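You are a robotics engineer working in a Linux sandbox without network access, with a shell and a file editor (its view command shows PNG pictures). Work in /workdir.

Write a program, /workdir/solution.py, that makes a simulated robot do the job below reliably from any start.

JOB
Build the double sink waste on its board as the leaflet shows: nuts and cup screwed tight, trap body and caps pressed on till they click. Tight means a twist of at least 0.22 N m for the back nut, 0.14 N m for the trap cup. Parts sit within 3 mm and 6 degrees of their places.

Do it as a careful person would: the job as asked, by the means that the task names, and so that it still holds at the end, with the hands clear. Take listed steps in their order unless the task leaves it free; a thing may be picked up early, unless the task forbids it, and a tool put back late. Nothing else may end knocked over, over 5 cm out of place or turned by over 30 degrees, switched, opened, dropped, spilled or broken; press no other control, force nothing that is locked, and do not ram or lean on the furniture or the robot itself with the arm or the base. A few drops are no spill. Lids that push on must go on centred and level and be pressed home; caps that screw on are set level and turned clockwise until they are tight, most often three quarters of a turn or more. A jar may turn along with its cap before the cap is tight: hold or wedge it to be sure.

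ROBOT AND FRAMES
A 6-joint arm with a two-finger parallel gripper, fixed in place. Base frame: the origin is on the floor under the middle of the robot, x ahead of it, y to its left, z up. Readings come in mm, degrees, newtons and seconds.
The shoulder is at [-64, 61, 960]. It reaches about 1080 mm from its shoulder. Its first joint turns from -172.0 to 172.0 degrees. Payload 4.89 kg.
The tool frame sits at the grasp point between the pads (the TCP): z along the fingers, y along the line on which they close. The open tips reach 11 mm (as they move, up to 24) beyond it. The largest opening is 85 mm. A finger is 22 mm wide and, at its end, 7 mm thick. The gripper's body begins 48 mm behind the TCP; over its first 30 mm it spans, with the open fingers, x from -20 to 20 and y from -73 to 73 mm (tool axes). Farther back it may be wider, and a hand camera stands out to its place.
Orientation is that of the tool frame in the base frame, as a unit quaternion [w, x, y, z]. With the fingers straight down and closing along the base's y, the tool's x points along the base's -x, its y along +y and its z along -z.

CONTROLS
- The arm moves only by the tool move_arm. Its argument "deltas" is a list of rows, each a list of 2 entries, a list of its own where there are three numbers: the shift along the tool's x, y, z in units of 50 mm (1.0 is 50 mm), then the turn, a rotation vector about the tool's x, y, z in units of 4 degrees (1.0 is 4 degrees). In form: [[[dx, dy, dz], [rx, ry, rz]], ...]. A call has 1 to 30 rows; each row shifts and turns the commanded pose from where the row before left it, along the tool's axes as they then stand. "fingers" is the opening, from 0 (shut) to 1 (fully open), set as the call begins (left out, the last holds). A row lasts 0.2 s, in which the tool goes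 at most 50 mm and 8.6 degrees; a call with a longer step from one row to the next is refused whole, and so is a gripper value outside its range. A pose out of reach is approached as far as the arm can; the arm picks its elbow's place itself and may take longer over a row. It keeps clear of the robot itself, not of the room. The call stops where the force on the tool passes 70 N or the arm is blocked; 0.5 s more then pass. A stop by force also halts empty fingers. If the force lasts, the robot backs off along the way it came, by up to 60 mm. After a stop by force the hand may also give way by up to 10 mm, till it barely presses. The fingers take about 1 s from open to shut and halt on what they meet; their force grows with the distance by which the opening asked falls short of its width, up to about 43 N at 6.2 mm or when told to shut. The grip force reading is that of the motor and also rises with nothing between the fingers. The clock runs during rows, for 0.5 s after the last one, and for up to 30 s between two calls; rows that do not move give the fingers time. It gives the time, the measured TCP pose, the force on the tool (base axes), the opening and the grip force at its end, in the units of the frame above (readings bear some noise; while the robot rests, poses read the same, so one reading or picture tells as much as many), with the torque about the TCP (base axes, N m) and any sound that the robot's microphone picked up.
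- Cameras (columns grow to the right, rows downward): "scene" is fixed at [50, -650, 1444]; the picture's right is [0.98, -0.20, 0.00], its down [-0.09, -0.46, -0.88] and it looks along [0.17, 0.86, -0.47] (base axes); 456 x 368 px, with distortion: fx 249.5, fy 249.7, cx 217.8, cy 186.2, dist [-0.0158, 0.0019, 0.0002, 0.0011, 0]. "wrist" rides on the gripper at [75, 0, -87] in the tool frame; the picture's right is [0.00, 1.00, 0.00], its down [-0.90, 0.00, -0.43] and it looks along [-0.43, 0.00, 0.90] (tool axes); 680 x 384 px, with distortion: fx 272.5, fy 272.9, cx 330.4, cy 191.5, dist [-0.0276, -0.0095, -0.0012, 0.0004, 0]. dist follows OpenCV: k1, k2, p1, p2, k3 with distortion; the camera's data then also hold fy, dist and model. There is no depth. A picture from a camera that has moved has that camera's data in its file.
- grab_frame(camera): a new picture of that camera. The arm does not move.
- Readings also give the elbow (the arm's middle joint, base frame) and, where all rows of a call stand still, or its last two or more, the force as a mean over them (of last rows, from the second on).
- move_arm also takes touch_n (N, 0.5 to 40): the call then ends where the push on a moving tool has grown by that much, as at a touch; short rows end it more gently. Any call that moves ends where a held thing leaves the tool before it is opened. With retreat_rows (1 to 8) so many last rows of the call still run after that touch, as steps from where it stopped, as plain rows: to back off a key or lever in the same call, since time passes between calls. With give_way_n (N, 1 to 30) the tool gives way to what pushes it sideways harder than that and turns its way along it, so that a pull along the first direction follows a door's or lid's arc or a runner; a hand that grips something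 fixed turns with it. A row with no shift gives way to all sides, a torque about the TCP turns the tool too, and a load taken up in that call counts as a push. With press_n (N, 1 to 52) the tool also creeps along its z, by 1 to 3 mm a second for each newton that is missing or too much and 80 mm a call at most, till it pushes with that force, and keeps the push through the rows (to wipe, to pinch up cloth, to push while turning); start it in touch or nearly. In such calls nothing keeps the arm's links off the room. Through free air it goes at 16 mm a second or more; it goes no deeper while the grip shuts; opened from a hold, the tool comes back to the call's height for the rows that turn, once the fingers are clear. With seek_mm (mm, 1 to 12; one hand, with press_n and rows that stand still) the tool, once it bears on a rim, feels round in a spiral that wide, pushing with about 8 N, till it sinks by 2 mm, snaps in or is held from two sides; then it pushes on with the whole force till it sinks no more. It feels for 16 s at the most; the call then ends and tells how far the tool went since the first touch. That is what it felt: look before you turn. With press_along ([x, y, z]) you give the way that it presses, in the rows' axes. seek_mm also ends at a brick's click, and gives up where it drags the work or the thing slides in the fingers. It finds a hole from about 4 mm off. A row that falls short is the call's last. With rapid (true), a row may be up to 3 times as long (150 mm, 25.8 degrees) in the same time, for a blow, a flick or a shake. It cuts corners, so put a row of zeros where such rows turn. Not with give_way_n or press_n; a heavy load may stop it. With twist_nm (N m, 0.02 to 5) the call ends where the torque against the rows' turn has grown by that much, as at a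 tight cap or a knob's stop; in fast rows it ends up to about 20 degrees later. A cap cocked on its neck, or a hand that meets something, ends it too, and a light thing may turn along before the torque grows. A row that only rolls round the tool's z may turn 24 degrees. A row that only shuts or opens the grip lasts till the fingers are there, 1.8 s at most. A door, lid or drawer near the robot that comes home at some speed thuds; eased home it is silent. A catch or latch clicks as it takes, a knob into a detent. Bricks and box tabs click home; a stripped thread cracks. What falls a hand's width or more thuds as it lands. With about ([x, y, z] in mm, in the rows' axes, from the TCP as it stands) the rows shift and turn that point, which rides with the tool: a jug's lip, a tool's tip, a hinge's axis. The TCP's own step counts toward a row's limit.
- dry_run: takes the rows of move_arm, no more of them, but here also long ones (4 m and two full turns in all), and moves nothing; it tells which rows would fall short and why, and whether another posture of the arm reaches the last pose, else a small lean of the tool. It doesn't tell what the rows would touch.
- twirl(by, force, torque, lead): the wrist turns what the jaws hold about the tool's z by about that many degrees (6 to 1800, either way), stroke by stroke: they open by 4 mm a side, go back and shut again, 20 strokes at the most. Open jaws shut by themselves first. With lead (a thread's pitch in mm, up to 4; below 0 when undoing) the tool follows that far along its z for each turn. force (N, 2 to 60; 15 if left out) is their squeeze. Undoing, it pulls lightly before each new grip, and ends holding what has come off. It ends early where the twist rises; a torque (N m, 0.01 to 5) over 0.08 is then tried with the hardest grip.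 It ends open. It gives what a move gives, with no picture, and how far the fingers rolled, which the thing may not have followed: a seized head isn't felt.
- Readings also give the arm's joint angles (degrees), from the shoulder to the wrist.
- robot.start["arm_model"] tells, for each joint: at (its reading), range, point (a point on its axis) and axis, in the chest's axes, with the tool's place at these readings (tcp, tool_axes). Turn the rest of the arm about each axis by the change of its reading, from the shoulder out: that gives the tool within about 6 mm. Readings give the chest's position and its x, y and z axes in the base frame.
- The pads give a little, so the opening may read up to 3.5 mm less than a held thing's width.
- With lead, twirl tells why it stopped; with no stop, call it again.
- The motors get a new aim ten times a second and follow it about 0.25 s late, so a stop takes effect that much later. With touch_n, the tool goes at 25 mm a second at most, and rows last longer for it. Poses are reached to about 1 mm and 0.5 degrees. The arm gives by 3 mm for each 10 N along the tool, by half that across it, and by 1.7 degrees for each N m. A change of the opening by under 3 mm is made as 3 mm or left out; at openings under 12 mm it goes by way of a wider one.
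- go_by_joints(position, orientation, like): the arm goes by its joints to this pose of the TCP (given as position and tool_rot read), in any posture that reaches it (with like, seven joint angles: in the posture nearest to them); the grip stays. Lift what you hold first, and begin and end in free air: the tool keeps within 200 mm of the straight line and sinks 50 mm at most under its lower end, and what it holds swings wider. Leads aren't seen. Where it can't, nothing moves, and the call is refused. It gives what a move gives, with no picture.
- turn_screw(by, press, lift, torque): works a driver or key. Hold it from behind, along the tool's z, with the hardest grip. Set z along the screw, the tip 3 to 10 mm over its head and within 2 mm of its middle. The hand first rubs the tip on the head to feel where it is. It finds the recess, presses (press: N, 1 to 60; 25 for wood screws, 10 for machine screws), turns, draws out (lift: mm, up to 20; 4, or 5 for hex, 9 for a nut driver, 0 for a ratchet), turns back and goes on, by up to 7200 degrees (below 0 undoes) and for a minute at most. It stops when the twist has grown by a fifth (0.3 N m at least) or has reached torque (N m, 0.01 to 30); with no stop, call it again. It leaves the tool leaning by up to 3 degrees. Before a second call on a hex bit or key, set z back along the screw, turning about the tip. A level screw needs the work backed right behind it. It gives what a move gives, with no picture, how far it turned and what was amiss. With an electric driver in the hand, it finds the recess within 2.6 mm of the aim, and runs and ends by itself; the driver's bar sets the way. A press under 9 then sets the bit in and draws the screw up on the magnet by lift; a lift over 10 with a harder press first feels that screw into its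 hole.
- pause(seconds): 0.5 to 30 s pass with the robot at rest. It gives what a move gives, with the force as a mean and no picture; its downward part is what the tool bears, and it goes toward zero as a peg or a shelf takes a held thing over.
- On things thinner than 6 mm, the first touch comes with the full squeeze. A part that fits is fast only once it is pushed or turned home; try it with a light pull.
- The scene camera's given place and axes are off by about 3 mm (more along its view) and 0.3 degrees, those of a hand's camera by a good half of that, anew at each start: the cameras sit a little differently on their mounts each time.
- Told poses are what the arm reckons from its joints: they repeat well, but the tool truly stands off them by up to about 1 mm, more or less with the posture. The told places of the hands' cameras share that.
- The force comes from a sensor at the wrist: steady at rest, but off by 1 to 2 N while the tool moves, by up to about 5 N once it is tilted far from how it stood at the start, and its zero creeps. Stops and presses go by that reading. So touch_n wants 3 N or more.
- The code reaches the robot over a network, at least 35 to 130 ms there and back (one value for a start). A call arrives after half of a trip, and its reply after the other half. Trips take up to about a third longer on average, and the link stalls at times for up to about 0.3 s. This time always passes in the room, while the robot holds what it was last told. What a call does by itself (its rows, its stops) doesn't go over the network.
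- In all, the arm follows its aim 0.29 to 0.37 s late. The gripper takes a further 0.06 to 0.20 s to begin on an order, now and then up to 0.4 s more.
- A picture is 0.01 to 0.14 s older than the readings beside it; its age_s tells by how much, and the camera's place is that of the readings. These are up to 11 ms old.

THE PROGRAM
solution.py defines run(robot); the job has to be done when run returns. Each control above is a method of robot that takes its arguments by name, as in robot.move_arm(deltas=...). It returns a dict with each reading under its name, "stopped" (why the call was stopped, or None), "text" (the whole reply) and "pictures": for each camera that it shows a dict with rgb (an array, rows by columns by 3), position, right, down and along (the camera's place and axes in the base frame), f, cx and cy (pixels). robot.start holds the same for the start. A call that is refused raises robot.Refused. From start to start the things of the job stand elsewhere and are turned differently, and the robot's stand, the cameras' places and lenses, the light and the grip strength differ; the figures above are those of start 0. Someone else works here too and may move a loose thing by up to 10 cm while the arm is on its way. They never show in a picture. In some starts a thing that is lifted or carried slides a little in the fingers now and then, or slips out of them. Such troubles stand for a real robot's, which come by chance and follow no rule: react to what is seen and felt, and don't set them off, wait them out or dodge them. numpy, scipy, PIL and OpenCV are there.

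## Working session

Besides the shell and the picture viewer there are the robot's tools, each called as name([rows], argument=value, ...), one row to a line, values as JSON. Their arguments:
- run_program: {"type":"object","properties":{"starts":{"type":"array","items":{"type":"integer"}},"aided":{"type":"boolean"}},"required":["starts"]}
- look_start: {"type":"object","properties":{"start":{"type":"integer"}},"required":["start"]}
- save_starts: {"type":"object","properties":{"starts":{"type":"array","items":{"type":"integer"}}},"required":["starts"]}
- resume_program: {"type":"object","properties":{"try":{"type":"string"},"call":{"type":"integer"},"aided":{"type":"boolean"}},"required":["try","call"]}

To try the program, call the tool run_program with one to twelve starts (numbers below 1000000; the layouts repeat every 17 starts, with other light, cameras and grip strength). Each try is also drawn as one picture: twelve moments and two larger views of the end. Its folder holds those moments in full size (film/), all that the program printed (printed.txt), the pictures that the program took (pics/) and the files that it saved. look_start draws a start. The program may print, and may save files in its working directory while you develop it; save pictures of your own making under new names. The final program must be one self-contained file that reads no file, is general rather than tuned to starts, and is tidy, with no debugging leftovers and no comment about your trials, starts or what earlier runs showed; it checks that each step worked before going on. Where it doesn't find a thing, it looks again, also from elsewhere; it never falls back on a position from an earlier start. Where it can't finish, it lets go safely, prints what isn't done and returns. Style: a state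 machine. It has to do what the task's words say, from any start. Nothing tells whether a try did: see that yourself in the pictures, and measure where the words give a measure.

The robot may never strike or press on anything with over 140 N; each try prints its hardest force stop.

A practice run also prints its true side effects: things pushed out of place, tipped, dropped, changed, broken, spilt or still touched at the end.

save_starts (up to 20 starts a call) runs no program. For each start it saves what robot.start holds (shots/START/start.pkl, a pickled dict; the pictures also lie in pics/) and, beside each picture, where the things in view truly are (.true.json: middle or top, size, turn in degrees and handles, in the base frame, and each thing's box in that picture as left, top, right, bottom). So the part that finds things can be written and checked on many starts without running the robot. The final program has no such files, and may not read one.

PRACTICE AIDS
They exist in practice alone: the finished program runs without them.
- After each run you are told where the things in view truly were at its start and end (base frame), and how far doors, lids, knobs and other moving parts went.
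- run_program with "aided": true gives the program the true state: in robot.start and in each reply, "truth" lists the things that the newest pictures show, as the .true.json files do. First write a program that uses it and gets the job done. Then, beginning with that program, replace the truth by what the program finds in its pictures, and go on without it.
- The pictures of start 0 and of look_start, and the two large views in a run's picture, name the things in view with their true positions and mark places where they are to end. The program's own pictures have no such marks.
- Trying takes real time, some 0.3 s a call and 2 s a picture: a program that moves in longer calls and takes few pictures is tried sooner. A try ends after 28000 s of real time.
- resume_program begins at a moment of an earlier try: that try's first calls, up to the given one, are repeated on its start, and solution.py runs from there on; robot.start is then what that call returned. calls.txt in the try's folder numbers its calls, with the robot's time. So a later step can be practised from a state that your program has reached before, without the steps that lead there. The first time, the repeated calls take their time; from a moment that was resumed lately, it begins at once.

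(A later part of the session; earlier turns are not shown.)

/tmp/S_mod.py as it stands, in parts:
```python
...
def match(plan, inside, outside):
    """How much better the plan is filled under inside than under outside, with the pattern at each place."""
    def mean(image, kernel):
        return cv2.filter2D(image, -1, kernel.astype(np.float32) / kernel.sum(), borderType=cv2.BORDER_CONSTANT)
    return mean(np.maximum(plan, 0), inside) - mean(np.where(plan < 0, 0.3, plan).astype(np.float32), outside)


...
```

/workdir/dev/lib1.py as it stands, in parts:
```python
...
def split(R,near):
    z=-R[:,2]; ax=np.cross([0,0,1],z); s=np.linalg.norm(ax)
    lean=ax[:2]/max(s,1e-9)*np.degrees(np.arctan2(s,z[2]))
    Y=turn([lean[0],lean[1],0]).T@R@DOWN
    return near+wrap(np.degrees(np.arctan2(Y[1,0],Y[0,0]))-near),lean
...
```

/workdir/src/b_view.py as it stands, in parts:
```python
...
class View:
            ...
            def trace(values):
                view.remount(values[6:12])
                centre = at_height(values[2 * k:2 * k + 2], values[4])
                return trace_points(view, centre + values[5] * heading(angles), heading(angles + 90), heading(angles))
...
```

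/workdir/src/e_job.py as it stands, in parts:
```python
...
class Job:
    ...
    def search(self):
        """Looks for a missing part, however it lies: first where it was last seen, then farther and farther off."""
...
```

```bash
cd /workdir && cat > /tmp/a3.py <<'E'
import glob,re,collections,numpy as np
D=collections.defaultdict(list)
for f in sorted(glob.glob('runs/0[2-5]*/trace.txt')):
    L=open(f).read().split('\n'); blocks=[]
    for l in L:
        if l.startswith('== '): blocks.append((l,[]))
        elif blocks: blocks[-1][1].append(l)
    for h,b in blocks:
        if h.split()[1]!='put_on': continue
        k=' '.join(h.split()[2:])
        e=[l for l in b if 'lower slack' in l]
        if not e: continue
        z=float(re.search(r'err \[(.*?)\]',e[-1]).group(1).split(',')[2])-(0 if k=='gasket' else 4)
        D[k].append(z)
        if any('seek_mm' in l for l in b) or z>2.5:
            i=b.index(e[-1])
            zs=[re.search(r'\[(.*?)\]',l).group(1).split(',')[2]+('S' if 'seek_mm' in l else 'P' if 'press_n' in l else '') for l in b[i-1:i+4] if re.match(r' *\d+ +\d+\.\d n',l)]
            print(f.split('/')[1],k,round(z,1),zs,[l for l in b if '!!' in l])
for k,v in D.items(): print(k,len(v),np.percentile(v,[0,5,50,95,100]).round(1))
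E
python /tmp/a3.py
```

```text
028_start53 blanking cap [559.6 311.7 719.8] 10.3 [' 885.4', ' 875.4S', ' 875.4', ' 900.8'] []
032_start51 seal ring [550.1 460.3 719.3] 25.0 [' 814.4', ' 789.1S', ' 789.1', ' 808.0'] []
032_start55 back nut [814.4 -27.2 719.2] 7.8 [' 787.5', ' 779.9S'] []
032_start55 blanking cap [610.8 149. 719.2] 10.1 [' 884.5', ' 873.4S', ' 873.4', ' 899.1'] []
032_start56 back nut [825.5 -58.5 719.8] 8.4 [' 788.0', ' 780.0S'] []
032_start56 seal ring [512.2 531.1 719.8] 24.8 [' 814.7', ' 789.8S', ' 789.8', ' 808.4'] []
032_start57 dip tube [830.2 30.9 719.9] 19.0 [' 969.5', ' 950.8S', ' 950.7', ' 976.2'] []
033_start52 blanking cap [574.3 535.7 719.8] 10.9 [' 885.6', ' 875.3S', ' 875.7', ' 901.8'] []
033_start61 back nut [552. 58. 720.5] 9.3 [' 789.3', ' 780.7S'] []
033_start61 twin pipe [834.4 401.1 720.5] 21.8 [' 894.6', ' 874.6S', ' 874.6', ' 903.6'] []
033_start62 twin pipe [879. 241.4 719.5] 2.7 [' 874.5', ' 874.6S', ' 873.7S', ' 873.6'] []
033_start62 dip tube [ 718.6 -160.8 719.5] 18.8 [' 968.2', ' 949.6S', ' 949.7', ' 974.6'] []
033_start65 blanking cap [ 639.8 -146.2 719. ] 10.6 [' 884.5', ' 873.0S', ' 873.0', ' 899.2'] []
033_start66 back nut [530.7 408.4 720. ] 7.9 [' 789.3', ' 781.7S'] []
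033_start66 blanking cap [554.3 549.2 720. ] 17.1 [' 892.3', ' 891.9S', ' 891.8S', ' 921.1'] ['!! Setback the blanking cap does not go on']
033_start66 blanking cap [553.9 555.7 720. ] 17.0 [' 892.4', ' 892.2S', ' 891.9S', ' 921.2'] ['!! Setback the blanking cap does not go on']
033_start66 blanking cap [555.1 555.4 720. ] 17.2 [' 891.8', ' 891.3S', ' 891.4S', ' 919.7'] ['!! Setback the blanking cap does not go on']
033_start66 blanking cap [554.9 555.3 720. ] 17.0 [' 892.4', ' 892.1S', ' 892.1S', ' 920.4'] ['!! Setback the blanking cap does not go on']
033_start66 blanking cap [554.1 555.9 720. ] 16.9 [' 891.4', ' 891.6S', ' 891.4S', ' 920.2'] ['!! Setback the blanking cap does not go on']
033_start66 blanking cap [553.6 555.2 720. ] 17.1 [' 892.3', ' 892.0S', ' 892.1S', ' 920.8'] ['!! Setback the blanking cap does not go on']
033_start66 blanking cap [555.1 554.5 720. ] 17.0 [' 892.3', ' 892.2S', ' 891.9S', ' 921.2'] ['!! Setback the blanking cap does not go on']
033_start66 blanking cap [554.7 554.7 720. ] 16.9 [' 891.6', ' 891.5S', ' 891.4S', ' 920.5'] ['!! Setback the blanking cap does not go on']
035_start58 back nut [636.7 -19.3 719. ] 8.9 [' 788.5', ' 779.4S'] []
035_start58 seal ring [581.6 189.7 719. ] 25.2 [' 813.9', ' 788.0S', ' 788.1', ' 805.7'] []
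035_start58 blanking cap [680.1 502.2 719. ] 12.7 [' 886.3', ' 886.5S', ' 886.0S', ' 913.3'] ['!! Setback the blanking cap does not go on']
035_start58 blanking cap [655.7 500.6 719. ] 12.6 [' 887.2', ' 887.0S', ' 887.0S', ' 914.2'] ['!! Setback the blanking cap does not go on']
035_start58 blanking cap [654.8 500.5 719. ] 13.0 [' 887.4', ' 887.3S', ' 887.2S', ' 914.9'] ['!! Setback the blanking cap does not go on']
035_start58 blanking cap [654.7 501.2 719. ] 12.8 [' 887.8', ' 887.3S', ' 887.6S', ' 914.7'] ['!! Setback the blanking cap does not go on']
035_start58 blanking cap [654.5 501.4 719. ] 13.0 [' 887.7', ' 887.5S', ' 887.1S', ' 914.1'] ['!! Setback the blanking cap does not go on']
035_start58 blanking cap [655.4 499.9 719. ] 12.8 [' 887.3', ' 887.0S', ' 886.8S', ' 913.8'] ['!! Setback the blanking cap does not go on']
035_start58 blanking cap [654.9 502. 719. ] 13.0 [' 887.5', ' 887.2S', ' 887.1S', ' 914.0'] ['!! Setback the blanking cap does not go on']
035_start58 blanking cap [654.3 501.9 719. ] 12.7 [' 887.1', ' 886.9S', ' 886.9S', ' 913.8'] ['!! Setback the blanking cap does not go on']
035_start58 blanking cap [654.1 500.9 719. ] 12.8 [' 886.9', ' 886.5S', ' 886.4S', ' 915.2'] ['!! Setback the blanking cap does not go on']
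035_start66 blanking cap [481. 495.4 719.9] 10.5 [' 886.1', ' 874.9S', ' 874.9', ' 900.8'] []
035_start67 twin pipe [818.1 306.7 719.7] 16.1 [' 888.6', ' 872.7S', ' 872.7', ' 901.8'] []
035_start67 blanking cap [640.9 452.5 719.7] 10.7 [' 886.3', ' 875.5S', ' 875.4', ' 901.8'] []
035_start69 seal ring [607.3 176.8 719.6] 24.8 [' 814.7', ' 789.8S', ' 789.8', ' 807.8'] []
035_start69 seal ring [568.7 660.2 719.6] 24.1 [' 814.0', ' 789.5S', ' 789.5', ' 807.1'] []
039_start70 seal ring 24.9 [' 814.7', ' 789.2S', ' 789.1', ' 806.5'] []
039_start70 blanking cap 10.8 [' 885.8', ' 874.3S', ' 874.3', ' 900.5'] []
039_start72 blanking cap 10.4 [' 884.7', ' 874.5S', ' 874.8', ' 900.9'] []
039_start73 seal ring 24.8 [' 815.4', ' 790.6S', ' 790.7', ' 809.3'] []
039_start74 back nut 8.2 [' 788.8', ' 780.8S'] []
039_start74 seal ring 24.7 [' 814.7', ' 790.2S', ' 790.3', ' 808.0'] []
039_start75 back nut 8.5 [' 788.6', ' 780.6S'] []
039_start75 seal ring 24.8 [' 814.6', ' 789.6S', ' 789.7', ' 807.3'] []
040_start55 seal ring 2.9 [' 792.3', ' 792.2S', ' 792.2S', ' 834.9'] ['!! Setback the seal ring does not go on']
040_start61 blanking cap 10.7 [' 886.4', ' 876.6S', ' 876.5', ' 902.2'] []
040_start61 blanking cap 10.8 [' 886.6', ' 876.0S', ' 876.1', ' 902.9'] []
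041_start62 seal ring 24.9 [' 813.5', ' 788.6S', ' 788.6', ' 806.7'] []
041_start62 twin pipe 23.7 [' 896.4', ' 896.2S', ' 890.4S', ' 925.4'] ['!! Setback the twin pipe does not go on']
041_start66 blanking cap 10.4 [' 886.0', ' 875.7S', ' 875.8', ' 902.0'] []
042_start78 seal ring 18.3 [' 807.8', ' 789.5S', ' 789.4', ' 807.2'] []
042_start78 dip tube 19.2 [' 968.8', ' 950.8S', ' 950.8', ' 975.7'] []
042_start79 blanking cap 10.5 [' 885.6', ' 874.5S', ' 874.5', ' 900.1'] []
042_start81 seal ring 25.2 [' 815.6', ' 790.5S', ' 790.5', ' 808.6'] []
042_start83 back nut 8.2 [' 787.5', ' 779.7S'] []
042_start87 back nut 8.3 [' 787.6', ' 779.7S'] []
042_start87 trap cup 3.6 [' 957.4', ' 958.5S', ' 958.8S'] []
044_start78 seal ring 24.6 [' 815.0', ' 790.2P', ' 790.2', ' 807.7'] []
044_start87 seal ring 24.4 [' 814.2', ' 790.8P', ' 790.8', ' 808.1'] []
044_start87 seal ring 24.9 [' 813.9', ' 789.1P', ' 789.1', ' 805.2'] []
045_start100 blanking cap 10.4 [' 885.7', ' 875.4P', ' 875.6', ' 901.7'] []
045_start104 seal ring 24.4 [' 814.2', ' 789.6P', ' 789.6', ' 805.5'] []
045_start91 twin pipe 4.6 [' 876.8', ' 876.7P', ' 876.8', ' 905.7'] []
045_start92 seal ring 24.4 [' 814.1', ' 792.8P', ' 792.7', ' 811.2'] []
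045_start92 blanking cap 10.1 [' 885.7', ' 875.8P', ' 876.0', ' 900.5'] []
045_start94 twin pipe 23.2 [' 896.3', ' 896.6P', ' 896.4S', ' 932.0'] ['!! Setback the twin pipe does not go on']
045_start96 blanking cap 10.3 [' 883.3', ' 873.3P', ' 873.5', ' 898.6'] []
045_start97 blanking cap 10.4 [' 885.3', ' 875.2P', ' 875.3', ' 900.7'] []
046_start101 blanking cap 10.1 [' 886.9', ' 875.9P', ' 876.0', ' 902.0'] []
046_start108 trap cup 2.8 [' 956.7', ' 954.3P'] []
046_start110 back nut 8.7 [' 788.3', ' 779.7P'] []
046_start110 seal ring 14.7 [' 804.7', ' 789.6P', ' 789.6', ' 806.0'] []
046_start113 back nut 8.2 [' 789.6', ' 781.8P'] []
050_start125 back nut 8.3 [' 787.6', ' 779.7P'] []
050_start125 back nut 8.3 [' 787.1', ' 779.1P'] []
gasket [554.1 -62.6 719.9] 1 [-3.8 -3.8 -3.8 -3.8 -3.8]
gasket [553.8 630.6 719.9] 1 [-4.1 -4.1 -4.1 -4.1 -4.1]
gasket [547.3 331.9 719.3] 2 [-4.2 -4.2 -4.2 -4.1 -4.1]
gasket [576.4 578.6 719.3] 1 [-4.2 -4.2 -4.2 -4.2 -4.2]
back nut [591.9 93.2 719.3] 1 [0.4 0.4 0.4 0.4 0.4]
back nut [596.1 718.8 719.3] 1 [0.3 0.3 0.3 0.3 0.3]
seal ring [528.1 248.1 719.3] 1 [-0.2 -0.2 -0.2 -0.2 -0.2]
seal ring [514.8 421.8 719.3] 1 [0.4 0.4 0.4 0.4 0.4]
twin pipe [773.4 421.3 719.3] 1 [0. 0. 0. 0. 0.]
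blanking cap [671.5 143. 719.3] 1 [0.3 0.3 0.3 0.3 0.3]
blanking cap [571.1 499.8 719.3] 1 [0.3 0.3 0.3 0.3 0.3]
gasket [635.1 87.4 719.9] 1 [-3.7 -3.7 -3.7 -3.7 -3.7]
gasket [556.1 365.7 719.9] 1 [-3.8 -3.8 -3.8 -3.8 -3.8]
gasket [552.8 -61.6 719.8] 1 [-3.5 -3.5 -3.5 -3.5 -3.5]
gasket [552.5 631.2 719.8] 1 [-3.7 -3.7 -3.7 -3.7 -3.7]
back nut [530.4 210.7 719.8] 1 [0.5 0.5 0.5 0.5 0.5]
back nut [511.7 463.6 719.8] 1 [0.4 0.4 0.4 0.4 0.4]
seal ring [572.2 92.6 719.8] 1 [-0.1 -0.1 -0.1 -0.1 -0.1]
seal ring [569.9 547.4 719.8] 1 [0. 0. 0. 0. 0.]
twin pipe [768.6 387.8 719.8] 1 [0.3 0.3 0.3 0.3 0.3]
blanking cap [559.6 311.7 719.8] 1 [10.3 10.3 10.3 10.3 10.3]
blanking cap [533.9 384.9 719.8] 1 [0.4 0.4 0.4 0.4 0.4]
trap body [688.8 614.7 719.8] 1 [0.1 0.1 0.1 0.1 0.1]
dip tube [784.7 -49.8 719.8] 1 [0.4 0.4 0.4 0.4 0.4]
trap cup [667.8 -79.6 719.8] 1 [0.5 0.5 0.5 0.5 0.5]
gasket [575.7 579.1 719.3] 1 [-3.5 -3.5 -3.5 -3.5 -3.5]
back nut [591.6 93.3 719.3] 1 [0.6 0.6 0.6 0.6 0.6]
back nut [596. 718.7 719.3] 1 [0.5 0.5 0.5 0.5 0.5]
seal ring [527.7 248.6 719.3] 1 [-0.2 -0.2 -0.2 -0.2 -0.2]
seal ring [550.1 460.3 719.3] 1 [25. 25. 25. 25. 25.]
twin pipe [773.4 420.7 719.3] 1 [0. 0. 0. 0. 0.]
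blanking cap [671.3 142.9 719.3] 1 [0.4 0.4 0.4 0.4 0.4]
blanking cap [569.5 503.3 719.3] 1 [0.4 0.4 0.4 0.4 0.4]
trap body [688.4 637.3 719.3] 1 [0. 0. 0. 0. 0.]
dip tube [743.8 223.3 719.3] 1 [0.3 0.3 0.3 0.3 0.3]
trap cup [828.5 121.2 719.3] 1 [0.3 0.3 0.3 0.3 0.3]
gasket [588.9 139.1 720.3] 1 [-4.5 -4.5 -4.5 -4.5 -4.5]
gasket [806.4 -22.2 720.3] 1 [-4.4 -4.4 -4.4 -4.4 -4.4]
back nut [611.9 459.5 720.3] 1 [0.1 0.1 0.1 0.1 0.1]
back nut [ 790.5 -123.1 720.3] 1 [0.8 0.8 0.8 0.8 0.8]
seal ring [611.6 10.4 720.3] 1 [0.2 0.2 0.2 0.2 0.2]
seal ring [723.1 561.6 720.3] 1 [0. 0. 0. 0. 0.]
twin pipe [823.7 247.3 720.3] 1 [0.1 0.1 0.1 0.1 0.1]
blanking cap [549.7 293.1 720.3] 1 [0.6 0.6 0.6 0.6 0.6]
blanking cap [605.9 217.5 720.3] 1 [0.3 0.3 0.3 0.3 0.3]
trap body [799.4 455.2 720.3] 1 [0. 0. 0. 0. 0.]
dip tube [558.3 -55.8 720.3] 1 [0.2 0.2 0.2 0.2 0.2]
trap cup [665.9 -39.8 720.3] 1 [0.2 0.2 0.2 0.2 0.2]
gasket [602.3 385.9 719.2] 1 [-3.8 -3.8 -3.8 -3.8 -3.8]
gasket [599.3 540.8 719.2] 1 [-3.4 -3.4 -3.4 -3.4 -3.4]
back nut [814.4 -27.2 719.2] 1 [7.8 7.8 7.8 7.8 7.8]
back nut [680.1 606. 719.2] 1 [0.3 0.3 0.3 0.3 0.3]
seal ring [578.7 245.9 719.2] 1 [-0.1 -0.1 -0.1 -0.1 -0.1]
seal ring [709. -72.6 719.2] 1 [0.1 0.1 0.1 0.1 0.1]
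twin pipe [821. 256.1 719.2] 1 [0. 0. 0. 0. 0.]
blanking cap [610.8 149. 719.2] 1 [10.1 10.1 10.1 10.1 10.1]
blanking cap [702.5 449.5 719.2] 1 [0.5 0.5 0.5 0.5 0.5]
trap body [797.2 501.7 719.2] 1 [-0.1 -0.1 -0.1 -0.1 -0.1]
dip tube [800.6 85.2 719.2] 1 [0.2 0.2 0.2 0.2 0.2]
trap cup [917.9 -11. 719.2] 1 [0.3 0.3 0.3 0.3 0.3]
gasket [ 645.1 -104.4 719.8] 1 [-4.5 -4.5 -4.5 -4.5 -4.5]
gasket [557.7 460.1 719.8] 1 [-3.5 -3.5 -3.5 -3.5 -3.5]
back nut [601.4 537.3 719.8] 1 [0.1 0.1 0.1 0.1 0.1]
back nut [825.5 -58.5 719.8] 1 [8.4 8.4 8.4 8.4 8.4]
seal ring [471.2 88.3 719.8] 1 [0.2 0.2 0.2 0.2 0.2]
seal ring [512.2 531.1 719.8] 1 [24.8 24.8 24.8 24.8 24.8]
twin pipe [723.5 230.3 719.8] 1 [0.1 0.1 0.1 0.1 0.1]
blanking cap [445.7 313.7 719.8] 1 [0.2 0.2 0.2 0.2 0.2]
blanking cap [691.4 24.9 719.8] 1 [0.4 0.4 0.4 0.4 0.4]
trap body [755.8 554.8 719.8] 1 [0.1 0.1 0.1 0.1 0.1]
dip tube [489.8 232.4 719.8] 1 [0. 0. 0. 0. 0.]
trap cup [615.4 8.6 719.8] 1 [0.2 0.2 0.2 0.2 0.2]
gasket [781.8 -51.6 719.9] 1 [-3.3 -3.3 -3.3 -3.3 -3.3]
gasket [722.2 535.6 719.9] 1 [-3.8 -3.8 -3.8 -3.8 -3.8]
back nut [557.1 84.6 719.9] 1 [0.9 0.9 0.9 0.9 0.9]
back nut [624.1 570. 719.9] 1 [0.2 0.2 0.2 0.2 0.2]
seal ring [506.7 285.5 719.9] 1 [0.2 0.2 0.2 0.2 0.2]
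seal ring [448.3 457.4 719.9] 1 [-0.1 -0.1 -0.1 -0.1 -0.1]
twin pipe [488.5 645.3 719.9] 1 [0. 0. 0. 0. 0.]
blanking cap [505.1 169.7 719.9] 1 [0.7 0.7 0.7 0.7 0.7]
blanking cap [718.5 184.4 719.9] 1 [0.2 0.2 0.2 0.2 0.2]
trap body [603.2 667.8 719.9] 1 [0.1 0.1 0.1 0.1 0.1]
dip tube [830.2 30.9 719.9] 1 [19. 19. 19. 19. 19.]
trap cup [680.4 64.7 719.9] 1 [0.5 0.5 0.5 0.5 0.5]
gasket [635. 87.2 719.8] 1 [-3.9 -3.9 -3.9 -3.9 -3.9]
gasket [704.6 644.5 719.8] 1 [-4.3 -4.3 -4.3 -4.3 -4.3]
back nut [773.5 122.6 719.8] 1 [0.1 0.1 0.1 0.1 0.1]
back nut [685.1 565. 719.8] 1 [0.2 0.2 0.2 0.2 0.2]
seal ring [607. 175.7 719.8] 1 [0.3 0.3 0.3 0.3 0.3]
seal ring [567.8 661.1 719.8] 1 [0.1 0.1 0.1 0.1 0.1]
twin pipe [817.2 317.9 719.8] 1 [0.5 0.5 0.5 0.5 0.5]
blanking cap [620.5 426.5 719.8] 1 [0.3 0.3 0.3 0.3 0.3]
blanking cap [574.3 535.7 719.8] 1 [10.9 10.9 10.9 10.9 10.9]
trap body [903.1 64.6 719.8] 1 [0.2 0.2 0.2 0.2 0.2]
gasket [577.7 359.9 719.3] 1 [-3.4 -3.4 -3.4 -3.4 -3.4]
gasket [775.9 -63.3 719.3] 1 [-3.3 -3.3 -3.3 -3.3 -3.3]
back nut [828.3 37.1 719.3] 1 [0.4 0.4 0.4 0.4 0.4]
back nut [747.2 522.7 719.3] 1 [0.8 0.8 0.8 0.8 0.8]
seal ring [593. 200.7 719.3] 1 [-0.1 -0.1 -0.1 -0.1 -0.1]
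seal ring [622.4 511.7 719.3] 1 [0. 0. 0. 0. 0.]
twin pipe [827. 263.8 719.3] 1 [0.1 0.1 0.1 0.1 0.1]
blanking cap [526.9 155.5 719.3] 1 [0. 0. 0. 0. 0.]
blanking cap [580.5 99.8 719.3] 1 [0.4 0.4 0.4 0.4 0.4]
trap body [663.2 628.4 719.3] 1 [0.1 0.1 0.1 0.1 0.1]
dip tube [749.3 63.6 719.3] 1 [0.4 0.4 0.4 0.4 0.4]
trap cup [570.5 -9.3 719.3] 1 [0.4 0.4 0.4 0.4 0.4]
gasket [ 338.2 -523.5 719.6] 1 [-3.7 -3.7 -3.7 -3.7 -3.7]
gasket [ 718.2 -190.3 719.6] 1 [-3.3 -3.3 -3.3 -3.3 -3.3]
back nut [ 138.7 -717.4 719.6] 1 [0.5 0.5 0.5 0.5 0.5]
back nut [ 770.3 -401.5 719.6] 1 [0.7 0.7 0.7 0.7 0.7]
seal ring [ 441.6 -388.6 719.6] 1 [0.2 0.2 0.2 0.2 0.2]
seal ring [ 237.3 -766.3 719.6] 1 [0. 0. 0. 0. 0.]
twin pipe [ 590.6 -551. 719.6] 1 [0.1 0.1 0.1 0.1 0.1]
blanking cap [ 567.7 -245.9 719.6] 1 [0.5 0.5 0.5 0.5 0.5]
blanking cap [ 386.7 -474.4 719.6] 1 [0.3 0.3 0.3 0.3 0.3]
trap body [ 651.4 -306.4 719.6] 1 [0.2 0.2 0.2 0.2 0.2]
dip tube [ 236.6 -592.4 719.6] 1 [0.5 0.5 0.5 0.5 0.5]
trap cup [ 400.8 -739.4 719.6] 1 [0.8 0.8 0.8 0.8 0.8]
gasket [554.6 162.6 720.5] 1 [-3.6 -3.6 -3.6 -3.6 -3.6]
gasket [583.3 546.9 720.5] 1 [-3.6 -3.6 -3.6 -3.6 -3.6]
back nut [552. 58. 720.5] 1 [9.3 9.3 9.3 9.3 9.3]
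back nut [559.2 267.1 720.5] 1 [0.5 0.5 0.5 0.5 0.5]
seal ring [717.1 119.1 720.5] 1 [0.1 0.1 0.1 0.1 0.1]
seal ring [559.1 651.8 720.5] 1 [-0.1 -0.1 -0.1 -0.1 -0.1]
twin pipe [834.4 401.1 720.5] 1 [21.8 21.8 21.8 21.8 21.8]
blanking cap [609.9 336.5 720.5] 1 [0.5 0.5 0.5 0.5 0.5]
blanking cap [574.2 423.8 720.5] 1 [0.3 0.3 0.3 0.3 0.3]
trap body [932.4 87.2 720.5] 1 [0.1 0.1 0.1 0.1 0.1]
dip tube [628.5 103. 720.5] 1 [0.4 0.4 0.4 0.4 0.4]
trap cup [838.9 175.2 720.5] 1 [0.4 0.4 0.4 0.4 0.4]
gasket [701.7 -32.4 719.5] 1 [-3.8 -3.8 -3.8 -3.8 -3.8]
gasket [674.8 620.4 719.5] 1 [-3.9 -3.9 -3.9 -3.9 -3.9]
back nut [631.4 285. 719.5] 1 [0.6 0.6 0.6 0.6 0.6]
back nut [790.3 456.4 719.5] 1 [0.3 0.3 0.3 0.3 0.3]
seal ring [621.8 -38.6 719.5] 1 [-0.1 -0.1 -0.1 -0.1 -0.1]
seal ring [579.9 433. 719.5] 1 [0.1 0.1 0.1 0.1 0.1]
twin pipe [879. 241.4 719.5] 1 [2.7 2.7 2.7 2.7 2.7]
blanking cap [674.5 124.7 719.5] 1 [0.5 0.5 0.5 0.5 0.5]
blanking cap [790.7 -62.6 719.5] 1 [0.4 0.4 0.4 0.4 0.4]
trap body [705.1 465.1 719.5] 1 [0. 0. 0. 0. 0.]
dip tube [ 718.6 -160.8 719.5] 1 [18.8 18.8 18.8 18.8 18.8]
trap cup [889.5 51.9 719.5] 1 [0.5 0.5 0.5 0.5 0.5]
gasket [546.7 418.8 719.2] 1 [-3.5 -3.5 -3.5 -3.5 -3.5]
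gasket [570.7 647.7 719.2] 1 [-3.6 -3.6 -3.6 -3.6 -3.6]
back nut [ 747. -110.1 719.2] 1 [0.7 0.7 0.7 0.7 0.7]
back nut [703.7 585.7 719.2] 1 [0.6 0.6 0.6 0.6 0.6]
seal ring [527. 282.7 719.2] 1 [-0.1 -0.1 -0.1 -0.1 -0.1]
seal ring [621.1 513.1 719.2] 1 [0. 0. 0. 0. 0.]
twin pipe [659.3 75.4 719.2] 1 [0. 0. 0. 0. 0.]
blanking cap [491.2 353.5 719.2] 1 [0.3 0.3 0.3 0.3 0.3]
blanking cap [714.6 0.9 719.2] 1 [0.3 0.3 0.3 0.3 0.3]
trap body [537.2 535.5 719.2] 1 [0.1 0.1 0.1 0.1 0.1]
dip tube [649.6 -22.5 719.2] 1 [0.3 0.3 0.3 0.3 0.3]
trap cup [772. 202.5 719.2] 1 [0.1 0.1 0.1 0.1 0.1]
gasket [588.3 218.7 719. ] 1 [-3.9 -3.9 -3.9 -3.9 -3.9]
gasket [597.3 372.5 719. ] 1 [-4.4 -4.4 -4.4 -4.4 -4.4]
back nut [ 799. -174.3 719. ] 1 [0.7 0.7 0.7 0.7 0.7]
back nut [804.3 421.9 719. ] 1 [0.5 0.5 0.5 0.5 0.5]
seal ring [624.5 72.3 719. ] 1 [0. 0. 0. 0. 0.]
seal ring [572.6 555.4 719. ] 1 [0.1 0.1 0.1 0.1 0.1]
twin pipe [823.3 224.8 719. ] 1 [0.3 0.3 0.3 0.3 0.3]
blanking cap [ 639.8 -146.2 719. ] 1 [10.6 10.6 10.6 10.6 10.6]
blanking cap [722.8 425.4 719. ] 1 [0.3 0.3 0.3 0.3 0.3]
trap body [785.7 538.1 719. ] 1 [0.2 0.2 0.2 0.2 0.2]
dip tube [ 771.6 -101.2 719. ] 1 [0.5 0.5 0.5 0.5 0.5]
trap cup [778.8 -15.2 719. ] 1 [0.3 0.3 0.3 0.3 0.3]
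gasket [520.7 200.9 720. ] 1 [-4.3 -4.3 -4.3 -4.3 -4.3]
gasket [682.3 592.9 720. ] 1 [-4.3 -4.3 -4.3 -4.3 -4.3]
back nut [530.7 408.4 720. ] 1 [7.9 7.9 7.9 7.9 7.9]
back nut [815.8 -1.6 720. ] 1 [0.7 0.7 0.7 0.7 0.7]
seal ring [569.1 -28.3 720. ] 1 [0.3 0.3 0.3 0.3 0.3]
seal ring [600.4 662.9 720. ] 1 [0.1 0.1 0.1 0.1 0.1]
twin pipe [756.6 283.8 720. ] 1 [-0.1 -0.1 -0.1 -0.1 -0.1]
blanking cap [481.9 494.4 720. ] 1 [0.5 0.5 0.5 0.5 0.5]
blanking cap [554.3 549.2 720. ] 1 [17.1 17.1 17.1 17.1 17.1]
blanking cap [553.9 555.7 720. ] 1 [17. 17. 17. 17. 17.]
blanking cap [555.1 555.4 720. ] 1 [17.2 17.2 17.2 17.2 17.2]
blanking cap [554.9 555.3 720. ] 1 [17. 17. 17. 17. 17.]
blanking cap [554.1 555.9 720. ] 1 [16.9 16.9 16.9 16.9 16.9]
blanking cap [553.6 555.2 720. ] 1 [17.1 17.1 17.1 17.1 17.1]
blanking cap [555.1 554.5 720. ] 1 [17. 17. 17. 17. 17.]
blanking cap [554.7 554.7 720. ] 1 [16.9 16.9 16.9 16.9 16.9]
gasket [564.6 406.7 719.7] 1 [-4.2 -4.2 -4.2 -4.2 -4.2]
gasket [795.5 58.6 719.7] 1 [-4.1 -4.1 -4.1 -4.1 -4.1]
back nut [603.2 108.4 719.7] 1 [0.6 0.6 0.6 0.6 0.6]
back nut [665.7 632.1 719.7] 1 [0.3 0.3 0.3 0.3 0.3]
seal ring [892.4 38. 719.7] 1 [0. 0. 0. 0. 0.]
seal ring [743.4 564.6 719.7] 1 [-0.1 -0.1 -0.1 -0.1 -0.1]
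twin pipe [818.3 307.1 719.7] 1 [0.1 0.1 0.1 0.1 0.1]
blanking cap [603. 194.4 719.7] 1 [0.6 0.6 0.6 0.6 0.6]
gasket [635.1 87.2 720. ] 1 [-4. -4. -4. -4. -4.]
gasket [704.1 644.9 720. ] 1 [-4.3 -4.3 -4.3 -4.3 -4.3]
back nut [773. 122.3 720. ] 1 [0.5 0.5 0.5 0.5 0.5]
back nut [685.7 565. 720. ] 1 [0.4 0.4 0.4 0.4 0.4]
seal ring [606.3 176.7 720. ] 1 [0.1 0.1 0.1 0.1 0.1]
seal ring [567.6 661.2 720. ] 1 [0. 0. 0. 0. 0.]
twin pipe [817.5 317.6 720. ] 1 [0. 0. 0. 0. 0.]
blanking cap [620.6 426.4 720. ] 1 [0.4 0.4 0.4 0.4 0.4]
blanking cap [573.7 535.8 720. ] 1 [0.3 0.3 0.3 0.3 0.3]
trap body [903.4 64.9 720. ] 1 [0.2 0.2 0.2 0.2 0.2]
dip tube [611.8 248.9 720. ] 1 [0.2 0.2 0.2 0.2 0.2]
trap cup [829.8 2.7 720. ] 1 [0.3 0.3 0.3 0.3 0.3]
gasket [692.8 99.7 719. ] 1 [-4.1 -4.1 -4.1 -4.1 -4.1]
gasket [601.1 541.9 719. ] 1 [-3.3 -3.3 -3.3 -3.3 -3.3]
back nut [636.7 -19.3 719. ] 1 [8.9 8.9 8.9 8.9 8.9]
back nut [700.2 585.8 719. ] 1 [0.6 0.6 0.6 0.6 0.6]
seal ring [581.6 189.7 719. ] 1 [25.2 25.2 25.2 25.2 25.2]
seal ring [610.6 680.4 719. ] 1 [0.1 0.1 0.1 0.1 0.1]
twin pipe [865.3 415.6 719. ] 1 [0.3 0.3 0.3 0.3 0.3]
blanking cap [630.3 322.9 719. ] 1 [0.6 0.6 0.6 0.6 0.6]
blanking cap [680.1 502.2 719. ] 1 [12.7 12.7 12.7 12.7 12.7]
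blanking cap [655.7 500.6 719. ] 1 [12.6 12.6 12.6 12.6 12.6]
blanking cap [654.8 500.5 719. ] 1 [13. 13. 13. 13. 13.]
blanking cap [654.7 501.2 719. ] 1 [12.8 12.8 12.8 12.8 12.8]
blanking cap [654.5 501.4 719. ] 1 [13. 13. 13. 13. 13.]
blanking cap [655.4 499.9 719. ] 1 [12.8 12.8 12.8 12.8 12.8]
blanking cap [654.9 502. 719. ] 1 [13. 13. 13. 13. 13.]
blanking cap [654.3 501.9 719. ] 1 [12.7 12.7 12.7 12.7 12.7]
blanking cap [654.1 500.9 719. ] 1 [12.8 12.8 12.8 12.8 12.8]
gasket [623.7 358.2 719.7] 1 [-4. -4. -4. -4. -4.]
gasket [762.5 159.3 719.7] 1 [-3.7 -3.7 -3.7 -3.7 -3.7]
back nut [803.9 70.3 719.7] 1 [0.5 0.5 0.5 0.5 0.5]
back nut [840.9 -24.7 719.7] 1 [0.5 0.5 0.5 0.5 0.5]
seal ring [644.9 223.7 719.7] 1 [-0.1 -0.1 -0.1 -0.1 -0.1]
seal ring [910.2 130.5 719.7] 1 [-0.1 -0.1 -0.1 -0.1 -0.1]
twin pipe [879.3 388.5 719.7] 1 [0.2 0.2 0.2 0.2 0.2]
blanking cap [673.1 444.2 719.7] 1 [0.4 0.4 0.4 0.4 0.4]
blanking cap [629.1 519.2 719.7] 1 [0.4 0.4 0.4 0.4 0.4]
trap body [596. 634.3 719.7] 1 [0.2 0.2 0.2 0.2 0.2]
dip tube [836.5 163.1 719.7] 1 [0.1 0.1 0.1 0.1 0.1]
trap cup [643.8 88.2 719.7] 1 [0.3 0.3 0.3 0.3 0.3]
gasket [546.8 418.1 719. ] 1 [-3.6 -3.6 -3.6 -3.6 -3.6]
gasket [571.3 647.3 719. ] 1 [-4.1 -4.1 -4.1 -4.1 -4.1]
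back nut [ 747. -109.7 719. ] 1 [0.6 0.6 0.6 0.6 0.6]
back nut [703.6 586.2 719. ] 1 [0.7 0.7 0.7 0.7 0.7]
seal ring [527.1 282.7 719. ] 1 [-0.2 -0.2 -0.2 -0.2 -0.2]
seal ring [622. 513.3 719. ] 1 [-0.4 -0.4 -0.4 -0.4 -0.4]
twin pipe [539.6 76.4 719. ] 1 [0. 0. 0. 0. 0.]
blanking cap [491.7 352.7 719. ] 1 [0.4 0.4 0.4 0.4 0.4]
blanking cap [715.1 1.2 719. ] 1 [0.5 0.5 0.5 0.5 0.5]
trap body [537.4 535. 719. ] 1 [0.2 0.2 0.2 0.2 0.2]
dip tube [649.2 -21.6 719. ] 1 [0.3 0.3 0.3 0.3 0.3]
trap cup [772. 202.7 719. ] 1 [0.4 0.4 0.4 0.4 0.4]
gasket [520.5 200.9 719.9] 1 [-3.9 -3.9 -3.9 -3.9 -3.9]
gasket [682.7 592.7 719.9] 1 [-3.8 -3.8 -3.8 -3.8 -3.8]
back nut [531. 408.3 719.9] 1 [0.5 0.5 0.5 0.5 0.5]
back nut [816.1 -2.4 719.9] 1 [0.7 0.7 0.7 0.7 0.7]
seal ring [569.1 -29.2 719.9] 1 [0.1 0.1 0.1 0.1 0.1]
seal ring [600.1 663. 719.9] 1 [-0.2 -0.2 -0.2 -0.2 -0.2]
twin pipe [756.7 284.1 719.9] 1 [0. 0. 0. 0. 0.]
blanking cap [481. 495.4 719.9] 1 [10.5 10.5 10.5 10.5 10.5]
blanking cap [555.1 548.5 719.9] 1 [0.3 0.3 0.3 0.3 0.3]
trap body [538.3 734.5 719.9] 1 [-0.3 -0.3 -0.3 -0.3 -0.3]
dip tube [707.6 -34.4 719.9] 1 [0.3 0.3 0.3 0.3 0.3]
trap cup [542.5 107.4 719.9] 1 [0.7 0.7 0.7 0.7 0.7]
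gasket [563.9 406.7 719.7] 1 [-4.3 -4.3 -4.3 -4.3 -4.3]
gasket [795.5 57.7 719.7] 1 [-4.2 -4.2 -4.2 -4.2 -4.2]
back nut [603.2 107.8 719.7] 1 [0.3 0.3 0.3 0.3 0.3]
back nut [664.4 630.5 719.7] 1 [0.5 0.5 0.5 0.5 0.5]
seal ring [892.9 37.2 719.7] 1 [-0.1 -0.1 -0.1 -0.1 -0.1]
seal ring [742.5 564.9 719.7] 1 [-0.3 -0.3 -0.3 -0.3 -0.3]
twin pipe [818.1 306.7 719.7] 1 [16.1 16.1 16.1 16.1 16.1]
blanking cap [602.5 194.7 719.7] 1 [0.5 0.5 0.5 0.5 0.5]
blanking cap [640.9 452.5 719.7] 1 [10.7 10.7 10.7 10.7 10.7]
trap body [623.3 524.2 719.7] 1 [0. 0. 0. 0. 0.]
dip tube [572.1 26.9 719.7] 1 [0.4 0.4 0.4 0.4 0.4]
trap cup [696.6 73. 719.7] 1 [0.1 0.1 0.1 0.1 0.1]
gasket [546.7 332.2 719.6] 1 [-4.1 -4.1 -4.1 -4.1 -4.1]
gasket [575.8 579.3 719.6] 1 [-3.4 -3.4 -3.4 -3.4 -3.4]
back nut [591.5 93.7 719.6] 1 [0.6 0.6 0.6 0.6 0.6]
back nut [596. 719. 719.6] 1 [0.5 0.5 0.5 0.5 0.5]
seal ring [527.6 248.3 719.6] 1 [0. 0. 0. 0. 0.]
seal ring [514.7 422.3 719.6] 1 [0.3 0.3 0.3 0.3 0.3]
twin pipe [772.6 420.6 719.6] 1 [-0.2 -0.2 -0.2 -0.2 -0.2]
blanking cap [671.4 143.3 719.6] 1 [0.2 0.2 0.2 0.2 0.2]
blanking cap [571. 499.8 719.6] 1 [0.5 0.5 0.5 0.5 0.5]
trap body [732.3 85.3 719.6] 1 [0.3 0.3 0.3 0.3 0.3]
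dip tube [743.6 224.1 719.6] 1 [0.3 0.3 0.3 0.3 0.3]
trap cup [827.9 121.5 719.6] 1 [0.5 0.5 0.5 0.5 0.5]
gasket [636.2 88.4 719.6] 1 [-4. -4. -4. -4. -4.]
gasket [705.5 644.3 719.6] 1 [-4.3 -4.3 -4.3 -4.3 -4.3]
back nut [774. 122.4 719.6] 1 [0.4 0.4 0.4 0.4 0.4]
back nut [686. 565.4 719.6] 1 [0.6 0.6 0.6 0.6 0.6]
seal ring [607.3 176.8 719.6] 1 [24.8 24.8 24.8 24.8 24.8]
seal ring [568.7 660.2 719.6] 1 [24.1 24.1 24.1 24.1 24.1]
twin pipe [818.4 317.3 719.6] 1 [-0.1 -0.1 -0.1 -0.1 -0.1]
blanking cap [621.5 426.1 719.6] 1 [0.4 0.4 0.4 0.4 0.4]
blanking cap [575.7 535.4 719.6] 1 [0.2 0.2 0.2 0.2 0.2]
trap body [905.1 63.8 719.6] 1 [0.2 0.2 0.2 0.2 0.2]
dip tube [612.8 249. 719.6] 1 [0. 0. 0. 0. 0.]
trap cup [830.8 2.7 719.6] 1 [0.6 0.6 0.6 0.6 0.6]
gasket 110 [-0.9 -0.5  0.   0.6  0.8]
back nut 111 [-3.   0.2  0.5  8.2  8.7]
seal ring 110 [-3.4 -0.2  0.1 24.8 25.2]
twin pipe 56 [-0.3 -0.2  0.   1.7 23.7]
blanking cap 103 [-4.4  0.   0.4 10.4 10.8]
trap body 52 [-3.6 -0.2  0.1  0.4  1.7]
dip tube 49 [-2.1  0.   0.3  0.7 19.2]
trap cup 51 [-1.6 -0.1  0.3  0.6  3.6]
```

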